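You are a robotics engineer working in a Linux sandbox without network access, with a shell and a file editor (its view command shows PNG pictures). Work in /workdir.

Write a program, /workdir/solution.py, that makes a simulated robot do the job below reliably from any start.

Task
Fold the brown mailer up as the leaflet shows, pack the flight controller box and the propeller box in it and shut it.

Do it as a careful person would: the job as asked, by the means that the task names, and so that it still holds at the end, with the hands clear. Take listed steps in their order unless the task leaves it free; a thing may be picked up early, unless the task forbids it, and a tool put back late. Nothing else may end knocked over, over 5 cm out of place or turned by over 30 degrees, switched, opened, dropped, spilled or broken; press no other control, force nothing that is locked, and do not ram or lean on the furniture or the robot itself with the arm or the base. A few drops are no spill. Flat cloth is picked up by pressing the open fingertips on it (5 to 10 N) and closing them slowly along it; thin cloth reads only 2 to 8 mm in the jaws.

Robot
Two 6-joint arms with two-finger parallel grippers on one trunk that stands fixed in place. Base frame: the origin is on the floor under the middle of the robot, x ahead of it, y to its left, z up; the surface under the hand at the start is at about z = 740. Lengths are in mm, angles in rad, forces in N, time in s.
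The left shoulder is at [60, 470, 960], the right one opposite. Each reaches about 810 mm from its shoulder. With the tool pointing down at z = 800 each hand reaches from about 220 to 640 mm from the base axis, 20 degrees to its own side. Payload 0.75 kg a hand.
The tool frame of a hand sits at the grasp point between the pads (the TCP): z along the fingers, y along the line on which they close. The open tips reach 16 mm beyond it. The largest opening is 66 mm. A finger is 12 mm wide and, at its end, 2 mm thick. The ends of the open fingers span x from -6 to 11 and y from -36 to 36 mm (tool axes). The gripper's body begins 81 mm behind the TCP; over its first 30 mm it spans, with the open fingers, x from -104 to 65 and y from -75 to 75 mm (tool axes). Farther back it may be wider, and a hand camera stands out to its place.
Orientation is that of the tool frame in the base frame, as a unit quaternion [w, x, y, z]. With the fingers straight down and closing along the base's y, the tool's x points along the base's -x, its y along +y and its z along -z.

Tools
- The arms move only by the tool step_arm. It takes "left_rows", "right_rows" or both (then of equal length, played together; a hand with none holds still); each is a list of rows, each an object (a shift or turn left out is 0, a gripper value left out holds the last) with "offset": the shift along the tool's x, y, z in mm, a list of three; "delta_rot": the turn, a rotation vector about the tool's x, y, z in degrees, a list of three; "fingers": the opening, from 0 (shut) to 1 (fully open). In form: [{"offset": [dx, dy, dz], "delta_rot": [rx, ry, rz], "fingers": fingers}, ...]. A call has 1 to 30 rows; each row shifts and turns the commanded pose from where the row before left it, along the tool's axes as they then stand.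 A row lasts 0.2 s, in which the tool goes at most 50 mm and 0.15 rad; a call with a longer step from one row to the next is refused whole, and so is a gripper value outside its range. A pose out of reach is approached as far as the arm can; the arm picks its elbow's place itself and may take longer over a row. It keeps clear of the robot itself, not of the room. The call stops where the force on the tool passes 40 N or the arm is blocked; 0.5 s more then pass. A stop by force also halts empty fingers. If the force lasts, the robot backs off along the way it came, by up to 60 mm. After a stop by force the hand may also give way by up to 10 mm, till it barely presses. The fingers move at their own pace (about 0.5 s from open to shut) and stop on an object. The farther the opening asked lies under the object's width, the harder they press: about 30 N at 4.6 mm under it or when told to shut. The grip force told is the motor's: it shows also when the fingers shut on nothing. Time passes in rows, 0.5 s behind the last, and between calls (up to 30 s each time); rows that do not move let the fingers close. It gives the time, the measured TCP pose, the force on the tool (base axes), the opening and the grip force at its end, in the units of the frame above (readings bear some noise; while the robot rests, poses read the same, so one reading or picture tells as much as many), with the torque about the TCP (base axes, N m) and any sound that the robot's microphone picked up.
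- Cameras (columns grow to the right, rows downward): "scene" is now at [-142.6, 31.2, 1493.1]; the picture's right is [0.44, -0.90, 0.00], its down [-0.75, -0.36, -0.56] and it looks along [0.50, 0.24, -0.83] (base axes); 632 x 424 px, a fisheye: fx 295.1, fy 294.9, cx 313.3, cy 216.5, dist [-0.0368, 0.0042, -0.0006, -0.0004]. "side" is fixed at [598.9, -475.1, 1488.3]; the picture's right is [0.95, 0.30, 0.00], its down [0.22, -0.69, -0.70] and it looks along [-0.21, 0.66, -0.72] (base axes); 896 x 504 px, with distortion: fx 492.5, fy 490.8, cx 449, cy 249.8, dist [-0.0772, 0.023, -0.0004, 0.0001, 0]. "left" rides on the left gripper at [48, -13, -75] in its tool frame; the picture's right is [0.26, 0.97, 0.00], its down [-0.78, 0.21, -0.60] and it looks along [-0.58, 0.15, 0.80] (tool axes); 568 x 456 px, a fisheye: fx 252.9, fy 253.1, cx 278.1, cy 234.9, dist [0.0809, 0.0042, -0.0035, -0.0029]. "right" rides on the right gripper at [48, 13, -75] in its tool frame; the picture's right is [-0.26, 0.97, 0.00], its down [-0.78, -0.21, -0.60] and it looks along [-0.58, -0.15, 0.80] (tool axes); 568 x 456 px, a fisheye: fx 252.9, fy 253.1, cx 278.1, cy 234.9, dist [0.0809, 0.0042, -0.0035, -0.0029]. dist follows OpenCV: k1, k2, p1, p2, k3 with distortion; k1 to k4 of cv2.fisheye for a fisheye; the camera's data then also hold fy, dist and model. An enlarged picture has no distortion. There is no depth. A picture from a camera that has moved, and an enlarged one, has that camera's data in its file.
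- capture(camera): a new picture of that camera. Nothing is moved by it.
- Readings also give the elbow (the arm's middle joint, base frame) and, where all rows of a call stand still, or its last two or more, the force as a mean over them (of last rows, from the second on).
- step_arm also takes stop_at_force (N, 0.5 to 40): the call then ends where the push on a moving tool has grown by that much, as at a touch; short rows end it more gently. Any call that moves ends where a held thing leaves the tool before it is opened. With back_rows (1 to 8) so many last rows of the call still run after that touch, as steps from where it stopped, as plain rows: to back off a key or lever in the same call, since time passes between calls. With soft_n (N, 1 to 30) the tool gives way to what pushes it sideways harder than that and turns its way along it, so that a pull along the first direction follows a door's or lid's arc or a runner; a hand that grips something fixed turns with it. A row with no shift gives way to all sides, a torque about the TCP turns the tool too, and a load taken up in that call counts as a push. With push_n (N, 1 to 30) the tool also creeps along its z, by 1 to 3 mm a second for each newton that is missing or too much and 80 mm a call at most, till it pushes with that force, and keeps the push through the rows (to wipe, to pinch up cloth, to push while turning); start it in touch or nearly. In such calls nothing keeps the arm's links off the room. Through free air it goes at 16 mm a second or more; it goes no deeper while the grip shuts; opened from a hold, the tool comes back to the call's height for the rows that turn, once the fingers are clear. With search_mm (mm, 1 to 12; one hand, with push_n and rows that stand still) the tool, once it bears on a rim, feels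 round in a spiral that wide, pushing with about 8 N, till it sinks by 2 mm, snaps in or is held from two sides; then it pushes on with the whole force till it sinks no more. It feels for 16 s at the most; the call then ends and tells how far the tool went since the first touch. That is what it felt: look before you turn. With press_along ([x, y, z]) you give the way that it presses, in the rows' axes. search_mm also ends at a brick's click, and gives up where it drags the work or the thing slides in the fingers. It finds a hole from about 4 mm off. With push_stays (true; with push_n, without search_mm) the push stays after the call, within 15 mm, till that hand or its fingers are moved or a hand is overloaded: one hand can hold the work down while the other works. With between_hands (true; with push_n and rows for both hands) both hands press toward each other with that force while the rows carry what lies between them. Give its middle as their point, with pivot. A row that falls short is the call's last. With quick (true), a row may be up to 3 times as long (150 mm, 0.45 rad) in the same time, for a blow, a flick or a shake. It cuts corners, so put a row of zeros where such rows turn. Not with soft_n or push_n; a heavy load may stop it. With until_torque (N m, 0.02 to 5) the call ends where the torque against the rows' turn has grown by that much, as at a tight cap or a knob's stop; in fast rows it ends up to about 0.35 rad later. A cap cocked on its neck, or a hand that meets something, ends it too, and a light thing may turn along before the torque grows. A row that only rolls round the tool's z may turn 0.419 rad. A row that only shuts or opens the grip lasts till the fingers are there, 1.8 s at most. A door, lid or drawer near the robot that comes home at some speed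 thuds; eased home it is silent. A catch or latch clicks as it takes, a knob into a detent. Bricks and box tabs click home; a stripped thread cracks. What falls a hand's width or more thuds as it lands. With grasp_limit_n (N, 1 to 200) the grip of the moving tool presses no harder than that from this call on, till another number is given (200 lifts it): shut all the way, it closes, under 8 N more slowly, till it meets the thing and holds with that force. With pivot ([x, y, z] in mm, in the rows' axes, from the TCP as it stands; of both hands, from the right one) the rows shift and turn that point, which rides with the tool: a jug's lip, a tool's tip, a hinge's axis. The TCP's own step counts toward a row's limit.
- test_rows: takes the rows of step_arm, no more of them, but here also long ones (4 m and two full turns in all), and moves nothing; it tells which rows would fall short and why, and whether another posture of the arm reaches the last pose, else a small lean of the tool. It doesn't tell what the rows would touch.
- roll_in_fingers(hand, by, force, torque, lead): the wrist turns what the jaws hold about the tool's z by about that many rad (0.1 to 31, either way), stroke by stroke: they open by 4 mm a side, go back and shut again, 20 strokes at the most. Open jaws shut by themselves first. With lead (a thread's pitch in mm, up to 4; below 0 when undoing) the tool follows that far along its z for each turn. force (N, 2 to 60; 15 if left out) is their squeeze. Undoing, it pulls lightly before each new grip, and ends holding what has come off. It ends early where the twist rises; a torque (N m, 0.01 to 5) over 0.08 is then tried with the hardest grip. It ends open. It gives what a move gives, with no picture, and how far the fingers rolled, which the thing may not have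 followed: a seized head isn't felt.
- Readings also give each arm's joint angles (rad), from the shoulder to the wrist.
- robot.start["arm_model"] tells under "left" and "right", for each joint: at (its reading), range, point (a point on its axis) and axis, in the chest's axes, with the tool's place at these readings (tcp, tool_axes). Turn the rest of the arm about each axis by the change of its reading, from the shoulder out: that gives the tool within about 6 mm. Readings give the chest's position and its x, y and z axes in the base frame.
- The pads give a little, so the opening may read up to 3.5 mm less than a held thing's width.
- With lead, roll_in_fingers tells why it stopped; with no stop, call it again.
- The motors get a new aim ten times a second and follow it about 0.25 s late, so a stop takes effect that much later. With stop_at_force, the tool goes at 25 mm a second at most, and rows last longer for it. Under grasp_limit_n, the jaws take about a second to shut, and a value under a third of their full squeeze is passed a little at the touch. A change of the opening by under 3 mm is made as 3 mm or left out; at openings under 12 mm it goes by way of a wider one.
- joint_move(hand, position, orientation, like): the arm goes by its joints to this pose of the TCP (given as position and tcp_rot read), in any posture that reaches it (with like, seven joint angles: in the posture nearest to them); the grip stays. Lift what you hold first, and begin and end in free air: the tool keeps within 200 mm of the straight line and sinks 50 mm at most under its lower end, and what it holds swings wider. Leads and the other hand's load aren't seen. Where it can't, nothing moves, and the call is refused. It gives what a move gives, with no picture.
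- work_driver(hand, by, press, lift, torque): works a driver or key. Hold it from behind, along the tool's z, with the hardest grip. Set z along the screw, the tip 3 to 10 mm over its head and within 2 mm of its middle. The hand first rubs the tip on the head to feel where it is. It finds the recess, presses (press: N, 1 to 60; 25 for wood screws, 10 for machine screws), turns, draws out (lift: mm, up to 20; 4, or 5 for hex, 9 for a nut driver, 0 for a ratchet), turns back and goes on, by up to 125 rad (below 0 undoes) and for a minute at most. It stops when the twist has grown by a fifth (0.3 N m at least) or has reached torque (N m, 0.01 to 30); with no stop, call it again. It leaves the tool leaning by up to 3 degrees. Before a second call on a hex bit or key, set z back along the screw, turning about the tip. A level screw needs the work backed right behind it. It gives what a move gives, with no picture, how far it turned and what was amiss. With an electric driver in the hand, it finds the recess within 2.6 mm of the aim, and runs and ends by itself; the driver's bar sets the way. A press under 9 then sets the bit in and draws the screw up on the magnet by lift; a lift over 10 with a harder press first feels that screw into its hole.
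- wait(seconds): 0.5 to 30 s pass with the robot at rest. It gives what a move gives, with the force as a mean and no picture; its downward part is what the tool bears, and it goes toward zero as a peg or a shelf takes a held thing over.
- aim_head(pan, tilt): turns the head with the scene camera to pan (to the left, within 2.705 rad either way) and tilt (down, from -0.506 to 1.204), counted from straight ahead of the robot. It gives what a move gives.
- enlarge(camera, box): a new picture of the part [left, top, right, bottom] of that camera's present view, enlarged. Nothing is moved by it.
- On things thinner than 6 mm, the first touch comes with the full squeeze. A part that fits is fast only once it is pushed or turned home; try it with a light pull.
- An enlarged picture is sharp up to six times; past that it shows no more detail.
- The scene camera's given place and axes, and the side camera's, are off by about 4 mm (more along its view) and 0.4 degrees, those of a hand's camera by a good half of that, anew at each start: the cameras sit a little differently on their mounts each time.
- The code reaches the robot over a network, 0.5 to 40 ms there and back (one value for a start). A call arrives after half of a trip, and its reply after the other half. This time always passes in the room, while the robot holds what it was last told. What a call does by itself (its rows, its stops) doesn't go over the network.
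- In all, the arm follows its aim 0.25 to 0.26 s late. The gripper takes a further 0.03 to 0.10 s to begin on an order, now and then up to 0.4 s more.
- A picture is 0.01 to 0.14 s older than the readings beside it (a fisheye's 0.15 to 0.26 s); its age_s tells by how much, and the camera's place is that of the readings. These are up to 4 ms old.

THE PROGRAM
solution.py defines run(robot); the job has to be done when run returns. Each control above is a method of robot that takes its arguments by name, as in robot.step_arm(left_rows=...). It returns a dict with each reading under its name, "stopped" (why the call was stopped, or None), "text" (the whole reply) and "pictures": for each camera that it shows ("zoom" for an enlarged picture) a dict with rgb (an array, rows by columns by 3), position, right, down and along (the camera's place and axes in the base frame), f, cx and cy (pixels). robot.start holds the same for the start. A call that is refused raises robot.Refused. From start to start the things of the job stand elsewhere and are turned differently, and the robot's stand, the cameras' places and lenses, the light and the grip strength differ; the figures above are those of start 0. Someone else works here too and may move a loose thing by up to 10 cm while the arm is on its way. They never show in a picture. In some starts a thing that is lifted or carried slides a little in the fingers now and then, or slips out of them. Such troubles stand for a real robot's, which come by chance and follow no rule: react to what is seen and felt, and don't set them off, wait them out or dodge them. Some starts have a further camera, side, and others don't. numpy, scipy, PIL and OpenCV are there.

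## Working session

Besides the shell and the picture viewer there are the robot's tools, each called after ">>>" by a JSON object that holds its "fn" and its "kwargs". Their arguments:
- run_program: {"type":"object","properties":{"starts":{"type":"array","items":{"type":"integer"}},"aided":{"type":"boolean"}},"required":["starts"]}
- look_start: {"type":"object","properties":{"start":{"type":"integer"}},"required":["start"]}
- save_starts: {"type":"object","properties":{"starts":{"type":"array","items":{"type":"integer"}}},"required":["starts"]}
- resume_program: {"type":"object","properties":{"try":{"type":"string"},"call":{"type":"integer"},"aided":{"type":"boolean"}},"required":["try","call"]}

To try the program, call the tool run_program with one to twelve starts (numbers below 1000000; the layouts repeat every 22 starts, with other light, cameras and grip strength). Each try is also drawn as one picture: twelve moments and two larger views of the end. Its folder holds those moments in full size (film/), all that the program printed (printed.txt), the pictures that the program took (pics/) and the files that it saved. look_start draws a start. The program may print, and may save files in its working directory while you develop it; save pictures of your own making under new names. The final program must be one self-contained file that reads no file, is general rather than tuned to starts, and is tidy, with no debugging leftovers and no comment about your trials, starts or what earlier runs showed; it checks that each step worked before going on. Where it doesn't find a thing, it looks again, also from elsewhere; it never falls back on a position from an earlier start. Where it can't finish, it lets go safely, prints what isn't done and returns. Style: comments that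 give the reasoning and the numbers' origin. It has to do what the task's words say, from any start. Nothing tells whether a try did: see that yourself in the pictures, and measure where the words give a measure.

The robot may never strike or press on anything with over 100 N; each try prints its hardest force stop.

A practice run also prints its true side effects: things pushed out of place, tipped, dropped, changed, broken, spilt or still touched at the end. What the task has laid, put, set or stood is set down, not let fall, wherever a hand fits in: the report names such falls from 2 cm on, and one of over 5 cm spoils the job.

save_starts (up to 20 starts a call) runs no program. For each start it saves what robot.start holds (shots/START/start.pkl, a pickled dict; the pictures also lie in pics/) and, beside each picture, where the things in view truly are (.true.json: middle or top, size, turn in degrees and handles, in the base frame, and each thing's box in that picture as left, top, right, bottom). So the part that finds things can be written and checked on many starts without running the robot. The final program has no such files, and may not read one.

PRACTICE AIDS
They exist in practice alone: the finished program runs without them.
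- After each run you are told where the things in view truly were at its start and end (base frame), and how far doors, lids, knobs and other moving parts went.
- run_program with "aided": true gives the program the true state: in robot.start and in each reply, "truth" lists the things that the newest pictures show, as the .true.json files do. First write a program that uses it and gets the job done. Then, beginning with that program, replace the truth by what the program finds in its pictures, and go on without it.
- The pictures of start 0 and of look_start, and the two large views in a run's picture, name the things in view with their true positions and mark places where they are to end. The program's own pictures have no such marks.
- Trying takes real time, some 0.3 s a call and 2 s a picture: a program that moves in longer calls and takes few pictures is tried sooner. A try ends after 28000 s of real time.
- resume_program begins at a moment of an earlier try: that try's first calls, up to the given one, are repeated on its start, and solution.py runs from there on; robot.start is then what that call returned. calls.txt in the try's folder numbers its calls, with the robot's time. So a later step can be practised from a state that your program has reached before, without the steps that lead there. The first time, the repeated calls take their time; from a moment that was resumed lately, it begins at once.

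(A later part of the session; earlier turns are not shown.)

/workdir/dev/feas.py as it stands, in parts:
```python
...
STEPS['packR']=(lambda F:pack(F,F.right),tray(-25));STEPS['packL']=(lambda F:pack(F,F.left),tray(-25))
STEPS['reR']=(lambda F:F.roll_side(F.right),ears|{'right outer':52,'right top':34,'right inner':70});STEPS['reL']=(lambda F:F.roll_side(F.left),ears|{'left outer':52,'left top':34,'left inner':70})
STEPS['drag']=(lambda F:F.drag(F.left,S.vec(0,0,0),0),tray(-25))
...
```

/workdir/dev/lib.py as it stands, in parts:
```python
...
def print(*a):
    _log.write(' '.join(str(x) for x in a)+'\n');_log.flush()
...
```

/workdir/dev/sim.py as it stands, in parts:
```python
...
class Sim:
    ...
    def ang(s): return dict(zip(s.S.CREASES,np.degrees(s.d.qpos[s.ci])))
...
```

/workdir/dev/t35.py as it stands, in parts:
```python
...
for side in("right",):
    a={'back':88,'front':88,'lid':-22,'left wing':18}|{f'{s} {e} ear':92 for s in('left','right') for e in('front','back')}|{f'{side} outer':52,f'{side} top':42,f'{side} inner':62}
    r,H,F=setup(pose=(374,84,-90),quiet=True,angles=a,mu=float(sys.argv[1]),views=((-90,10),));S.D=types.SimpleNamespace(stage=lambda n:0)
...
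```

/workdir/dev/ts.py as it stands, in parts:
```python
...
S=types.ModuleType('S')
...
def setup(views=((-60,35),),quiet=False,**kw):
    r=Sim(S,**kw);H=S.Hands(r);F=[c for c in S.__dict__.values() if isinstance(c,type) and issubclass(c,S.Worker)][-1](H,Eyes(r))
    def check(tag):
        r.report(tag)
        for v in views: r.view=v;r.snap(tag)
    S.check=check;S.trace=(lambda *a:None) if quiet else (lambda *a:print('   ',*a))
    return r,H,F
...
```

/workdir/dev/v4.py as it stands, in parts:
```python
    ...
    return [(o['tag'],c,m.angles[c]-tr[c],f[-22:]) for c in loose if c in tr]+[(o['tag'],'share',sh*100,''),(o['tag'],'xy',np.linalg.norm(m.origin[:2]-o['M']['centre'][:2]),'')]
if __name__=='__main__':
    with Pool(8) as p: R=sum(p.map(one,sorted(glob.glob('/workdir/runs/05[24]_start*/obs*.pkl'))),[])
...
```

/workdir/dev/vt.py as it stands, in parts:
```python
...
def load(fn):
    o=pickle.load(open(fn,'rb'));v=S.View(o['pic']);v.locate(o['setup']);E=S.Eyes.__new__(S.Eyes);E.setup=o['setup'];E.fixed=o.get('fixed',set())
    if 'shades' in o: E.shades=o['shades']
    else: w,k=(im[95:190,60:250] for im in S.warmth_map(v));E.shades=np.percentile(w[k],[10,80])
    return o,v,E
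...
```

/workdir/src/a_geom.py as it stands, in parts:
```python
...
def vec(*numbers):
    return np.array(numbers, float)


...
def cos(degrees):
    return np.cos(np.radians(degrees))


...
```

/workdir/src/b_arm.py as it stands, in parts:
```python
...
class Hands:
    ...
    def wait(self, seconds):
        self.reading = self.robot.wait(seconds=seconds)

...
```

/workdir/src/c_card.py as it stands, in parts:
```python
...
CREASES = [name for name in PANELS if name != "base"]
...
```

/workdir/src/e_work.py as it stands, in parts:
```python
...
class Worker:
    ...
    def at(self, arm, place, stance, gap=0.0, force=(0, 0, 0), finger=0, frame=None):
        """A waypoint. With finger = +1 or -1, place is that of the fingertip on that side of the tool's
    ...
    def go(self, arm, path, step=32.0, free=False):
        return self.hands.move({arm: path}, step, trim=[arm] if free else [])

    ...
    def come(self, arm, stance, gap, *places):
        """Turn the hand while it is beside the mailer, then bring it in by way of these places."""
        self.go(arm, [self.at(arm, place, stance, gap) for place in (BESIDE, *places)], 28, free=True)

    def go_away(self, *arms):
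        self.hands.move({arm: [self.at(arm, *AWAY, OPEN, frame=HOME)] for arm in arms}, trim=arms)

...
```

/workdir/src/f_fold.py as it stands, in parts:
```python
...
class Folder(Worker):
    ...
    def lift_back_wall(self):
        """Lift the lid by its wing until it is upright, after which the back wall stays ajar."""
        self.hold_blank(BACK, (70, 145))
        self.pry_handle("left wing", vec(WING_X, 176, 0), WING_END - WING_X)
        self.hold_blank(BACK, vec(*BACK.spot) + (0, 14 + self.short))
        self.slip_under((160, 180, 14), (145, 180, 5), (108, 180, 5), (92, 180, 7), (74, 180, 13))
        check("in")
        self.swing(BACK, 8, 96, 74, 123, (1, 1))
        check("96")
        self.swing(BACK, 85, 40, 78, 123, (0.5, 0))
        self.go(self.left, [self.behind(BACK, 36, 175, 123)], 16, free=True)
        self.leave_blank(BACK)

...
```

```bash
cd /workdir; ex(){ awk '/def roll_side\(/,/def roll_sides/' $1; }; diff <(ex runs/048_start0/solution.py) <(ex runs/050_start0/solution.py); echo ======; diff <(ex runs/050_start0/solution.py) <(ex runs/054_start6/solution.py); grep -h "^\[232\]" runs/054_start{42,47,11,10,23,33}/log.txt runs/052_start{4,6,2,8}/log.txt | grep "LT=" | grep -v RT= | sed -E 's/M\[[^]]*\] //' | cut -c1-190
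```

```text
1c1
<     def roll_side(self, arm, attempt):
---
>     def roll_side(self, arm):
22,23c22,23
<             for tried in range(attempt, attempt + 4):
<                 self.pry(arm, vec((TOP_X + INNER_X) / 2, 0, 0), INNER_END - (TOP_X + INNER_X) / 2, 62, tried)
---
>             for _ in range(5):
>                 self.pry(arm, vec((TOP_X + INNER_X) / 2, 0, 0), INNER_END - (TOP_X + INNER_X) / 2, 62)
28,30c28,31
<             # The outer finger slips under the pried wall and lifts the whole side.
<             self.go(arm, [pose(8, -1, 85, 0)], 20, free=True)
<             self.go(arm, [pose(8, -1, 52, 0)] + [pose(angle, -1) for angle in range(16, 127, 10)], 9)
---
>             # The outer finger slips under the pried wall and lifts the whole side. It comes down only
>             # just beyond the wall's edge, since other things lie close by.
>             self.go(arm, [pose(22, -1, 84, 0), pose(14, -1, 76, 0)], 20, free=True)
>             self.go(arm, [pose(8, -1, 70, 0), pose(8, -1, 52, 0)] + [pose(angle, -1) for angle in range(16, 127, 10)], 9)
58,59c59,61
<         self.mailer.angles |= {f"{arm.name} {part}": angle for part, angle in
<                                (("top", 80), ("inner", 100), ("front ear", 90), ("back ear", 90))}
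---
>         self.locked.append(arm)
>         self.eyes.fix({f"{arm.name} {part}": angle for part, angle in
>                        (("top", 81), ("inner", 99), ("front ear", 90), ("back ear", 90))})
======
16c16,17
<             force = load * (1.2 if outer < 90 else CREASE_MOMENT * 108 / radius) * vec(-sin(angle), 0, cos(angle))
---
>             lever = radius + np.interp(angle, (190, 220), (INNER_X - TOP_X, 0))
>             force = load * (1.2 if outer < 90 else CREASE_MOMENT * 108 / lever) * vec(-sin(angle), 0, cos(angle))
19a21,26
>         def bent():
>             return self.mailer.angles[arm.name + " inner"] + self.mailer.angles[arm.name + " top"]
> 
>         # The wall's top has two creases, and the first to give goes on giving. A finger that starts close to
>         # them and slides away from them loads the outer one more, which has to be folded first.
>         radii = {70: (28,), 115: (16,), 190: (31,), 232: (51,), 265: (35,)}
26c33
<                 if self.mailer.angles[arm.name + " inner"] + self.mailer.angles[arm.name + " top"] > 8:
---
>                 if bent() > 8:
34,39c41,52
<         # Now the inner finger rolls it, while the outer one keeps the outer wall from springing back.
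<         self.go(arm, [self.at(arm, (x, 0, z), stances[65], OPEN, finger=1) for x, z in ((235, 130), (235, 80), (200, 78))], 20, free=True)
<         radii = {70: (36,), 130: (24,), 190: (22,), 232: (51,), 265: (35,)}
<         self.go(arm, [pose(angle, 1, *blend(angle, radii)) for angle in range(70, 191, 10)], 9)
<         check("190")
<         self.go(arm, [pose(angle, 1, *blend(angle, radii)) for angle in range(197, 233, 7)], 5)
---
>         if bent() > 70:
>             # A rolled wall has sprung open again. The outer finger stands it up, and the hand turns about that finger.
>             self.go(arm, [self.at(arm, (x, 0, z), SPATULA, OPEN, finger=-1) for x, z in ((235, 100), (175, 32))], 20, free=True)
>             self.go(arm, [self.at(arm, (x, 0, z), SPATULA, OPEN, finger=-1) for x, z in ((120, 31), (104, 36), (94, 44))]
>                     + [self.at(arm, (95, 0, 44), (-8, 40, -90), 40, finger=-1)], 9)
>             self.go(arm, [pose(angle, 1, radius) for angle, radius in ((220, 33), (226, 42), (232, 51))], 5)
>         else:
>             # Now the inner finger rolls it, while the outer one keeps the outer wall from springing back.
>             self.go(arm, [self.at(arm, (x, 0, z), stances[65], OPEN, finger=1) for x, z in ((235, 130), (235, 80), (200, 78))], 20, free=True)
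>             self.go(arm, [pose(angle, 1, *blend(angle, radii)) for angle in range(70, 191, 10)], 9)
>             check("190")
>             self.go(arm, [pose(angle, 1, *blend(angle, radii)) for angle in range(197, 233, 7)], 5)
47c60
<         for push in (14, 18, 22):
---
>         for push in (14, 20, 26):
[232] y-91.0 t0 front=89 back=91 LO=88 LT=89 LI=55 LW=3 RFE=94 RBE=96  | l [78 4 28] e[3 3 2] F[ 1 -1 4] g43 | r [44 -9 2] e[1 0 0] F[-0 -0 18] g0
[232] y-91.0 t0 front=90 back=90 LT=98 LI=47 LW=3 RFE=94 RBE=94  | l [78 7 27] e[3 6 1] F[ 3 -2 4] g42 | r [ 43 -12  3] e[0 0 0] F[-3 1 17] g0
[232] y-91.0 t0 front=90 back=91 LT=98 LI=47 LW=3 RFE=94  | l [79 3 25] e[ 4 2 -1] F[ 2 -2 3] g43 | r [ 41 -11  3] e[ 0 -0 -0] F[-1 -0 20] g0
[232] y-92.0 t0 front=88 back=91 LT=98 LI=48 LW=3 RFE=94  | l [79 4 27] e[4 3 1] F[ 2 -2 4] g42 | r [ 43 -11  2] e[0 0 0] F[-1 1 18] g0
[232] y-92.0 t0 front=90 back=91 LO=88 LT=87 LI=60 LW=3 RFE=95 RBE=96  | l [78 4 24] e[ 3 3 -2] F[ 3 -2 2] g42 | r [ 43 -10  1] e[ 1 0 -0] F[-2 0 18] g0
[232] y-92.0 t0 front=90 back=91 LBE=92 LO=88 LT=83 LI=65 LW=3 RFE=94 RBE=83  | l [79 4 25] e[ 4 3 -1] F[ 3 -2 3] g43 | r [ 41 -11  4] e[1 0 0] F[-1 1 18] g0
[232] y-93.0 t0 front=90 back=91 LT=98 LI=47 LW=3 RFE=94 RBE=98  | l [78 5 27] e[3 4 1] F[ 3 -2 4] g42 | r [ 43 -12  3] e[ 1 -0 0] F[-3 -0 19] g0
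[232] y-90.0 t0 front=90 back=91 LT=98 LI=48 LW=3 RFE=94 RBE=97  | l [78 5 25] e[ 3 4 -1] F[ 2 -2 4] g42 | r [ 41 -11  1] e[-0 1 -0] F[ 3 -2 19] g0
```

```bash
cd /workdir; cat > dev/rs3.py <<'E'
import sys,re,glob,pickle
rows=[]
for run in sys.argv[1:]:
  for d in sorted(glob.glob(f'/workdir/runs/{run}_*')):
    got={}
    for f in sorted(glob.glob(d+'/obs*.pkl')):
        o=pickle.load(open(f,'rb'))
        if o['tag'] in('126','190','232') and o['tag'] not in got: got[o['tag']]=o['ang']
        if len(got)==3: break
    if len(got)==3:
        a,b,c=got['126'],got['190'],got['232'];g=lambda x,*k:'/'.join(f"{x.get(n,float('nan')):.1f}" for n in k)
        rows.append((c['left top'],f"{run} {d.split('start')[1]:3} 126 walls {g(a,'front','back')} ears {g(a,'left front ear','left back ear')} lid {a['lid']:.0f}| 190 {g(b,'front','back')} ears {g(b,'left front ear','left back ear')} O/T/I {g(b,'left outer','left top','left inner')} | 232 {g(c,'front','back')} {g(c,'left outer','left top','left inner')}"))
for r in sorted(rows): print(r[1])
E
python3 dev/rs3.py 048 050 052 054
```

```text
048 0   126 walls 89.8/80.8 ears nan/92.2 lid -13| 190 89.7/81.1 ears 94.5/95.7 O/T/I 89.5/79.5/20.8 | 232 89.7/81.6 89.3/76.3/69.6
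054 42  126 walls 90.0/91.6 ears 94.8/93.4 lid -27| 190 90.0/91.5 ears 94.8/93.5 O/T/I 90.1/69.3/30.0 | 232 89.9/91.2 87.7/79.4/67.2
054 47  126 walls 89.5/91.4 ears 94.7/93.6 lid -28| 190 89.5/91.4 ears 94.7/93.7 O/T/I 90.2/68.1/32.6 | 232 89.5/91.2 87.6/79.5/65.6
048 16  126 walls 89.9/81.1 ears nan/92.1 lid -17| 190 89.8/81.6 ears 94.9/94.1 O/T/I 89.3/81.2/25.1 | 232 89.8/82.4 89.8/80.5/66.7
048 7   126 walls 89.2/81.3 ears nan/89.9 lid -17| 190 89.1/81.7 ears 94.5/93.1 O/T/I 88.9/81.9/21.3 | 232 89.1/82.7 89.6/83.1/65.3
052 6   126 walls 89.5/91.9 ears 95.4/93.0 lid -27| 190 89.5/91.5 ears 95.4/93.0 O/T/I 90.2/68.2/32.4 | 232 89.5/91.2 88.1/83.3/64.7
052 4   126 walls 89.5/92.0 ears 95.2/nan lid -26| 190 89.5/91.5 ears 95.2/92.2 O/T/I 90.3/67.0/35.8 | 232 89.5/91.0 88.3/87.4/60.1
048 20  126 walls 89.5/82.0 ears nan/92.2 lid -16| 190 89.4/82.2 ears 94.4/93.6 O/T/I 89.9/82.2/19.9 | 232 89.4/83.5 89.8/87.6/60.3
054 11  126 walls 89.0/92.3 ears 95.1/nan lid -26| 190 89.0/91.6 ears 95.1/92.7 O/T/I 90.5/62.9/37.4 | 232 89.0/91.2 88.3/89.3/55.4
048 5   126 walls 89.8/83.3 ears 94.5/92.2 lid -16| 190 89.6/83.5 ears 94.7/94.4 O/T/I 90.5/87.7/18.1 | 232 89.6/84.2 89.1/91.3/56.9
054 17  126 walls 88.9/91.7 ears 95.0/93.0 lid -28| 190 88.9/91.5 ears 94.9/93.1 O/T/I 90.0/69.5/31.3 | 232 88.9/91.2 88.8/95.6/51.1
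052 27  126 walls 89.2/92.2 ears 95.1/92.5 lid -26| 190 89.2/91.5 ears 95.1/92.6 O/T/I 90.1/69.1/32.0 | 232 89.2/91.2 88.8/96.8/50.5
054 41  126 walls 89.3/92.1 ears 94.6/92.7 lid -27| 190 89.3/91.6 ears 94.6/92.8 O/T/I 90.1/68.9/30.2 | 232 89.3/91.1 88.8/97.7/47.8
050 7   126 walls 89.4/91.8 ears 94.9/nan lid -27| 190 89.4/91.4 ears 94.9/91.8 O/T/I 87.8/70.5/35.8 | 232 89.4/91.1 88.8/97.8/48.2
052 15  126 walls 87.5/91.8 ears 95.1/nan lid -25| 190 87.5/91.5 ears 95.1/92.7 O/T/I 89.8/71.3/29.2 | 232 87.5/91.1 88.8/97.8/48.1
052 2   126 walls 89.6/92.0 ears 94.8/92.7 lid -27| 190 89.6/91.5 ears 94.8/92.8 O/T/I 89.8/71.3/28.6 | 232 89.6/91.1 88.8/97.8/46.7
052 21  126 walls 89.4/91.7 ears 95.1/nan lid -26| 190 89.3/91.5 ears 95.1/91.7 O/T/I 90.2/68.6/31.3 | 232 89.4/91.0 88.8/97.8/48.8
052 8   126 walls 89.6/91.9 ears 95.3/94.2 lid -26| 190 89.6/91.4 ears 95.4/94.3 O/T/I 89.9/70.2/33.7 | 232 89.6/91.1 88.8/97.8/47.9
054 23  126 walls 89.6/91.4 ears 95.2/92.9 lid -25| 190 89.6/91.4 ears 95.1/93.0 O/T/I 89.9/70.3/30.3 | 232 89.6/91.0 88.8/97.8/46.8
054 33  126 walls 87.5/92.1 ears 95.7/nan lid -27| 190 87.5/91.4 ears 95.7/93.8 O/T/I 89.7/71.7/27.3 | 232 87.6/91.1 88.8/97.8/47.5
054 6   126 walls 89.3/91.7 ears 95.6/93.8 lid -29| 190 89.3/91.4 ears 95.6/93.9 O/T/I 90.0/69.1/36.3 | 232 89.2/91.0 88.8/97.8/49.1
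050 1   126 walls 89.7/91.7 ears 95.2/93.8 lid -26| 190 89.7/91.3 ears 95.2/93.9 O/T/I 85.5/84.9/19.9 | 232 89.7/90.9 88.8/97.9/47.4
050 13  126 walls 89.8/90.8 ears 95.5/91.7 lid -26| 190 89.8/90.8 ears 95.5/91.8 O/T/I 86.8/64.2/37.2 | 232 89.8/90.8 88.8/97.9/48.1
050 16  126 walls 89.8/91.2 ears nan/93.7 lid -27| 190 89.8/91.2 ears 95.1/93.8 O/T/I 87.7/91.6/15.1 | 232 89.8/91.2 89.1/97.9/48.2
050 20  126 walls 88.7/91.6 ears 94.9/nan lid -26| 190 88.6/91.4 ears 94.9/92.8 O/T/I 88.2/72.5/35.3 | 232 88.7/91.1 88.8/97.9/47.8
050 5   126 walls 89.7/90.8 ears 95.3/91.5 lid -28| 190 89.7/90.8 ears 95.3/91.6 O/T/I 85.6/93.3/12.9 | 232 89.7/90.8 88.9/97.9/49.9
052 18  126 walls 89.6/92.3 ears 95.0/93.1 lid -26| 190 89.6/91.4 ears 95.0/93.2 O/T/I 89.9/70.4/36.0 | 232 89.6/91.1 88.9/97.9/49.7
054 36  126 walls 89.1/91.4 ears 95.3/nan lid -26| 190 89.1/91.4 ears 95.3/93.9 O/T/I 90.1/69.3/34.0 | 232 89.2/90.8 88.8/97.9/49.3
054 38  126 walls 88.8/91.6 ears 95.5/92.9 lid -28| 190 88.8/91.4 ears 95.6/93.0 O/T/I 89.9/70.0/35.1 | 232 88.8/90.9 88.8/97.9/48.4
054 10  126 walls 90.1/89.6 ears 95.2/nan lid -23| 190 90.1/89.6 ears 95.2/93.7 O/T/I 90.5/63.5/38.5 | 232 90.0/89.6 88.8/98.0/46.7
050 3   126 walls 89.5/88.4 ears 94.7/92.7 lid -21| 190 89.5/88.4 ears 94.7/92.8 O/T/I 87.1/68.0/36.7 | 232 89.5/88.4 88.8/98.1/47.3
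050 12  126 walls 89.4/91.6 ears 94.7/nan lid -26| 190 89.4/91.6 ears 94.7/94.2 O/T/I 86.9/78.1/17.8 | 232 89.4/91.1 90.4/98.7/44.9
052 10  126 walls 88.5/91.1 ears 95.2/nan lid -26| 190 88.5/91.0 ears 95.2/93.4 O/T/I 90.5/74.5/27.7 | 232 88.4/91.0 90.2/98.7/45.3
050 0   126 walls 89.1/92.3 ears 95.0/nan lid -25| 190 89.1/92.2 ears 95.0/93.7 O/T/I 86.0/81.9/12.1 | 232 89.0/91.1 90.4/98.8/43.4
050 14  126 walls 89.6/92.0 ears 95.2/93.0 lid -27| 190 89.6/91.4 ears 95.2/93.1 O/T/I 88.0/74.5/25.6 | 232 89.6/91.2 90.3/98.8/46.5
050 19  126 walls 89.5/91.9 ears 94.7/93.1 lid -26| 190 89.5/91.9 ears 94.7/93.2 O/T/I 87.9/78.4/15.0 | 232 89.5/91.0 90.3/98.8/45.0
050 9   126 walls 86.7/90.7 ears 96.1/nan lid -29| 190 86.7/90.7 ears 96.1/94.2 O/T/I 88.2/90.0/12.5 | 232 87.8/90.6 90.3/98.8/47.3
052 31  126 walls 88.2/90.1 ears 96.1/93.4 lid -27| 190 88.2/90.0 ears 96.1/94.1 O/T/I 90.5/89.3/16.8 | 232 88.1/90.0 90.3/98.8/48.4
048 19  126 walls 89.8/90.0 ears 94.7/94.1 lid -31| 190 89.8/90.0 ears 94.7/94.1 O/T/I 88.1/83.3/13.2 | 232 89.8/90.0 90.4/99.0/45.8
054 56  126 walls 89.3/90.0 ears 94.8/nan lid -27| 190 89.3/90.0 ears 94.8/94.2 O/T/I 90.5/86.5/10.6 | 232 89.3/90.0 90.4/99.0/44.9
```

```bash
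cd /workdir/dev; cat > t37.py <<'E'
from ts import *
from multiprocessing import Pool
import itertools
def one(p):
    lean,g0,g1,inw,mu,dx,dz=p;side='right'
    a={'back':90,'front':89,'lid':-25,'left wing':18}|{f'{s} {e} ear':92 for s in('left','right') for e in('front','back')}|{f'{side} outer':52,f'{side} top':42,f'{side} inner':62}
    r,H,F=setup(pose=(374,84,-90),quiet=True,angles=a,mu=mu);r.top[S.CREASES.index('right top')]=80
    for n in('lid','flap'): r.m.dof_armature[r.m.joint(n).dofadr[0]]=5e-5
    F.go_away(*F.arms);arm=F.right;F.come(arm,S.PRYING,50)
    under=lambda x,z:F.at(arm,(x+dx,0,z+dz),S.SPATULA,66,finger=-1)
    x0=93.5-g0*S.cos(lean)
    over=lambda z,gap,push=0:F.at(arm,(x0+dx,0,z+dz),(0,lean,-90),gap,-push*S.vec(inw,0,1),finger=1)
    try:
        F.go(arm,[under(235,100),under(175,32)],20,free=True)
        F.go(arm,[under(120,31),under(104,36),under(94,44),over(76,g0),over(76,g0)],9)
        r.near={}
        F.go(arm,[over(z,g0+(g1-g0)*s,f) for z,s,f in((68,0,4),(66,.33,12),(64,.67,20),(62,1,27))],3);H.wait(2)
        A=r.ang();return f"{A['right outer']:.0f}/{A['right top']:.0f}"+('T' if r.near.get(('right rail','table'),9)<2 else '')
    except Exception as e: return 'ERR'
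if __name__=='__main__':
  with Pool(6) as P:
    for lean,g0,g1,inw in eval(sys.argv[1]):
        print(lean,g0,g1,inw,' '.join(x.ljust(7) for x in P.map(one,[(lean,g0,g1,inw,mu,dx,dz) for mu in(1.1,.7) for dx,dz in((0,0),(3,2),(-3,-2))])),flush=True)
E
nproc; timeout 550 python3 t37.py "[(l,g0,g0+d,i) for l in(55,62,70) for g0 in(16,24) for d in(0,10) for i in(.1,.35)]" 2>&1 | grep -v click
```

```text
2
55 16 16 0.1 89/73   84/68   90/73   86/79   84/66   90/83  
55 16 16 0.35 91/65   89/66   91/71   90/71   88/68   91/77  
55 16 26 0.1 86/76   83/50   86/83   85/59   83/54   85/60  
55 16 26 0.35 85/72   85/69   85/69   85/55   84/53   85/55  
55 24 24 0.1 85/70   84/52   87/80   85/61   84/55   86/78  
55 24 24 0.35 86/72   85/64   90/70   85/63   85/66   90/74  
55 24 34 0.1 86/79   81/42   86/80   85/61   81/42   85/63  
55 24 34 0.35 85/68   85/70   85/69   85/61   84/45   85/65  
62 16 16 0.1 90/77   85/72   91/71   89/91   84/76   91/78  
62 16 16 0.35 91/58   90/59   91/62   91/72   90/61   91/73  
62 16 26 0.1 85/75   82/61   89/100  83/60   82/61   89/100 
62 16 26 0.35 86/78   83/58   88/87   84/66   83/55   85/76  
62 24 24 0.1 85/76   83/60   90/80   84/72   82/58   89/101 
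62 24 24 0.35 90/64   84/69   91/76   89/70   83/60   91/74  
62 24 34 0.1 85/77   81/45   88/88   83/52   81/45   83/54  
62 24 34 0.35 84/71   85/74   84/73   83/55   83/54   83/58  
70 16 16 0.1 90/48   91/45   91/97   90/101  91/45   91/102 
70 16 16 0.35 91/81   91/47   91/80   91/86   91/47   91/91  
70 16 26 0.1 86/81   91/46   88/91T  87/84   91/46   88/89T 
70 16 26 0.35 88/79   91/48   90/91   87/80   91/48   90/103T
70 24 24 0.1 89/97   81/74   90/101T 86/81   81/72   90/102T
70 24 24 0.35 91/58   87/66   91/65   90/79   85/72   91/81  
70 24 34 0.1 83/75T  79/59T  88/89T  83/74T  79/56T  88/90T 
70 24 34 0.35 87/82   82/67T  87/82T  83/76T  81/59T  89/100T
```

```bash
cd /workdir; grep -h "^\[stand\]" runs/05[0246]_*/log.txt | sed -E 's/.*(back=[0-9]+) (lid=-?[0-9]+).*\| l (\[[^]]*\] e\[[^]]*\] F\[[^]]*\]).*/\1 \2 \3/' | sort | head -50 | paste - - | column -t -s$'\t' | cut -c1-150
```

```text
bash: column: command not found
```

```bash
cd /workdir && ls && ls src dev bak && diff -r src bak/src_final_b | head -200
```

```text
__pycache__
bak
dev
pics
runs
shots
solution.py
src
start0
view
bak:
final_a.py
final_b.py
src_0055
src_0150
src_0220
src_0300
src_0400
src_0410
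src_0450
src_0600
src_2345
src_final_b
src_run054

dev:
b.sh
body_lim.pkl
cal.pkl
cam.py
dry.py
e1.py
e2.py
e3.py
e4.py
feas.py
final.sh
flat.py
geo0.py
grip.py
h.py
id1.py
id2.py
id3.py
id4.py
id5.py
id6.py
id7.py
l.sh
lay.py
lays.py
lib.py
lib2.py
mk.sh
mont.py
ov.py
p1.py
p10.py
p11.py
p12.py
p13.py
p14.py
p15.py
p2.py
p20.py
p21.py
p3.py
p4.py
p5.py
p6.py
p7.py
p8.py
p9.py
plan.py
poses.txt
prim.py
q1.py
q2.py
q3.py
q4.py
q5.py
q6.py
q7.py
r.sh
rollstat.py
rs2.py
rs3.py
rv.py
sim.py
sub.py
t0.py
t1.py
t10.py
t11.py
t12.py
t13.py
t14.py
t15.py
t16.py
t17.py
t18.py
t19.py
t2.py
t20.py
t21.py
t22.py
t23.py
t24.py
t25.py
t26.py
t27.py
t28.py
t29.py
t3.py
t30.py
t31.py
t32.py
t33.py
t34.py
t35.py
t36.py
t37.py
t4.py
t5.py
t6.py
t7.py
t8.py
t9.py
ts.py
v.sh
v1.py
v2.py
v3.py
v4.py
v5.py
vt.py
x1.py
x2.py
x3.py
x4.py

src:
_head.txt
a_geom.py
b_arm.py
c_card.py
d_eyes.py
d_find.py
e_work.py
f_fold.py
f_pack.py
g_lid.py
z_run.py
diff -r src/f_fold.py bak/src_final_b/f_fold.py
215,234d214
<     def flatten_top(self, arm):
<         """A rolled wall has sprung open, because its top was not folded far enough for the tabs to go home.
<         The outer finger stands it up, and the pad of the inner one presses the ridge down. The top is under
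<         7 mm wide, so that takes some 25 N."""
<         def under(x, z):
<             return self.at(arm, (x, 0, z), SPATULA, OPEN, finger=-1)
< 
<         def over(z, gap, push=0):
<             return self.at(arm, (80, 0, z), (0, 65, -90), gap, -push * vec(0.15, 0, 1), finger=1)
< 
<         self.go(arm, [under(235, 100), under(175, 32)], 20, free=True)
<         self.go(arm, [under(120, 31), under(104, 36), under(94, 44), over(77, 32), over(77, 32)], 9)
<         check("up")
<         # The ridge moves inward as it sinks. The jaws open meanwhile, or the wall would jam between them.
<         self.go(arm, [over(67, 32, 4), over(65, 36, 12), over(63, 40, 20), over(61, 44, 27)], 3)
<         self.hands.wait(5)
<         check("ridge")
<         self.go(arm, [over(64, 36, 8), over(68, 32), over(77, 32)], 5)
<         check("off")
< 
260c240
<         radii = {70: (28,), 115: (16,), 190: (24,), 232: (51,), 265: (35,)}
---
>         radii = {70: (28,), 115: (16,), 190: (31,), 232: (51,), 265: (35,)}
276,277c256,259
<             self.flatten_top(arm)
<             self.go(arm, [self.at(arm, (95, 0, 44), (-8, 40, -90), 40, finger=-1)], 9)
---
>             # A rolled wall has sprung open again. The outer finger stands it up, and the hand turns about that finger.
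>             self.go(arm, [self.at(arm, (x, 0, z), SPATULA, OPEN, finger=-1) for x, z in ((235, 100), (175, 32))], 20, free=True)
>             self.go(arm, [self.at(arm, (x, 0, z), SPATULA, OPEN, finger=-1) for x, z in ((120, 31), (104, 36), (94, 44))]
>                     + [self.at(arm, (95, 0, 44), (-8, 40, -90), 40, finger=-1)], 9)
292c274
<         for grip in (9, 14, 20):            # the pads slide down the wall and take its inner half along
---
>         for push in (14, 20, 26):
294c276
<             self.hands.move({arm: [pinch(33, 0), pinch(28, 0, 1.3 * grip), pinch(16, 0, 1.3 * grip + 2)]}, 3, grasp_limit_n=grip)
---
>             self.hands.move({arm: [pinch(33, 0), pinch(28, 0, push - 2), pinch(16, 0, push)]}, 3, grasp_limit_n=push / 2 + 2)
diff -r src/f_pack.py bak/src_final_b/f_pack.py
48,49c48,49
<     def room_for(self, arm, place, axes, gap, way=Z):
<         """Whether the hand can come down this way on a place without touching the card or the robot."""
---
>     def room_for(self, arm, place, axes, gap):
>         """Whether the hand can come straight down on this place without touching the card or the robot."""
55c55
<             seen = ((card - place - height * way) @ axes)[:, None]
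---
>             seen = ((card - place - height * Z) @ axes)[:, None]
57c57
<             if touching or not arm.reaches(Pose(place + height * way, axes), 0.05):
---
>             if touching or not arm.reaches(Pose(place + height * Z, axes), 0.05):
61,78d60
<     def rake(self, arm, goal=None):
<         """Draw a box that is too close to the card or too far off into the open. Two fingertips press on
<         its top, and the hand leans as far as it has to, to its own side or toward the shoulder."""
<         box, gap = self.boxes[arm], 24
<         parking = vec(*box.parking[:2], TABLE)
<         start, end = box.place + box.size[2] * Z, parking + 25 * unit((arm.shoulder - parking) * (X + Y)) + box.size[2] * Z
<         end = end if goal is None else goal
<         for lean in () if self.in_tray(box.place) else (25, 36, 47):
<             for azimuth in -arm.side * vec(120, 90, 145, 60):
<                 axes = attitude(azimuth, lean, azimuth)
<                 if all(self.room_for(arm, place, axes, gap, -axes[:, 2]) for place in np.linspace(start, end, 4)):
<                     trace("rake", start, lean, azimuth)
<                     self.go(arm, [Pose(start - back * axes[:, 2] + 5 * Z, axes, gap) for back in (110, 8)], 24, free=True)
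<                     self.go(arm, [Pose(start, axes, gap, -7 * Z), Pose(end, axes, gap, 3 * unit(end - start) - 7 * Z)], 8)
<                     check("raked")
<                     return self.go(arm, [Pose(end + height * Z, axes, gap) for height in (2, 90)], 16, free=True)
<         raise Snag(f"there is no room to grasp the {box.name}")
< 
92,94c74
<                 self.rake(arm)
<                 self.seek(arm)
<                 continue
---
>                 raise Snag(f"there is no room to grasp the {box.name}")
```

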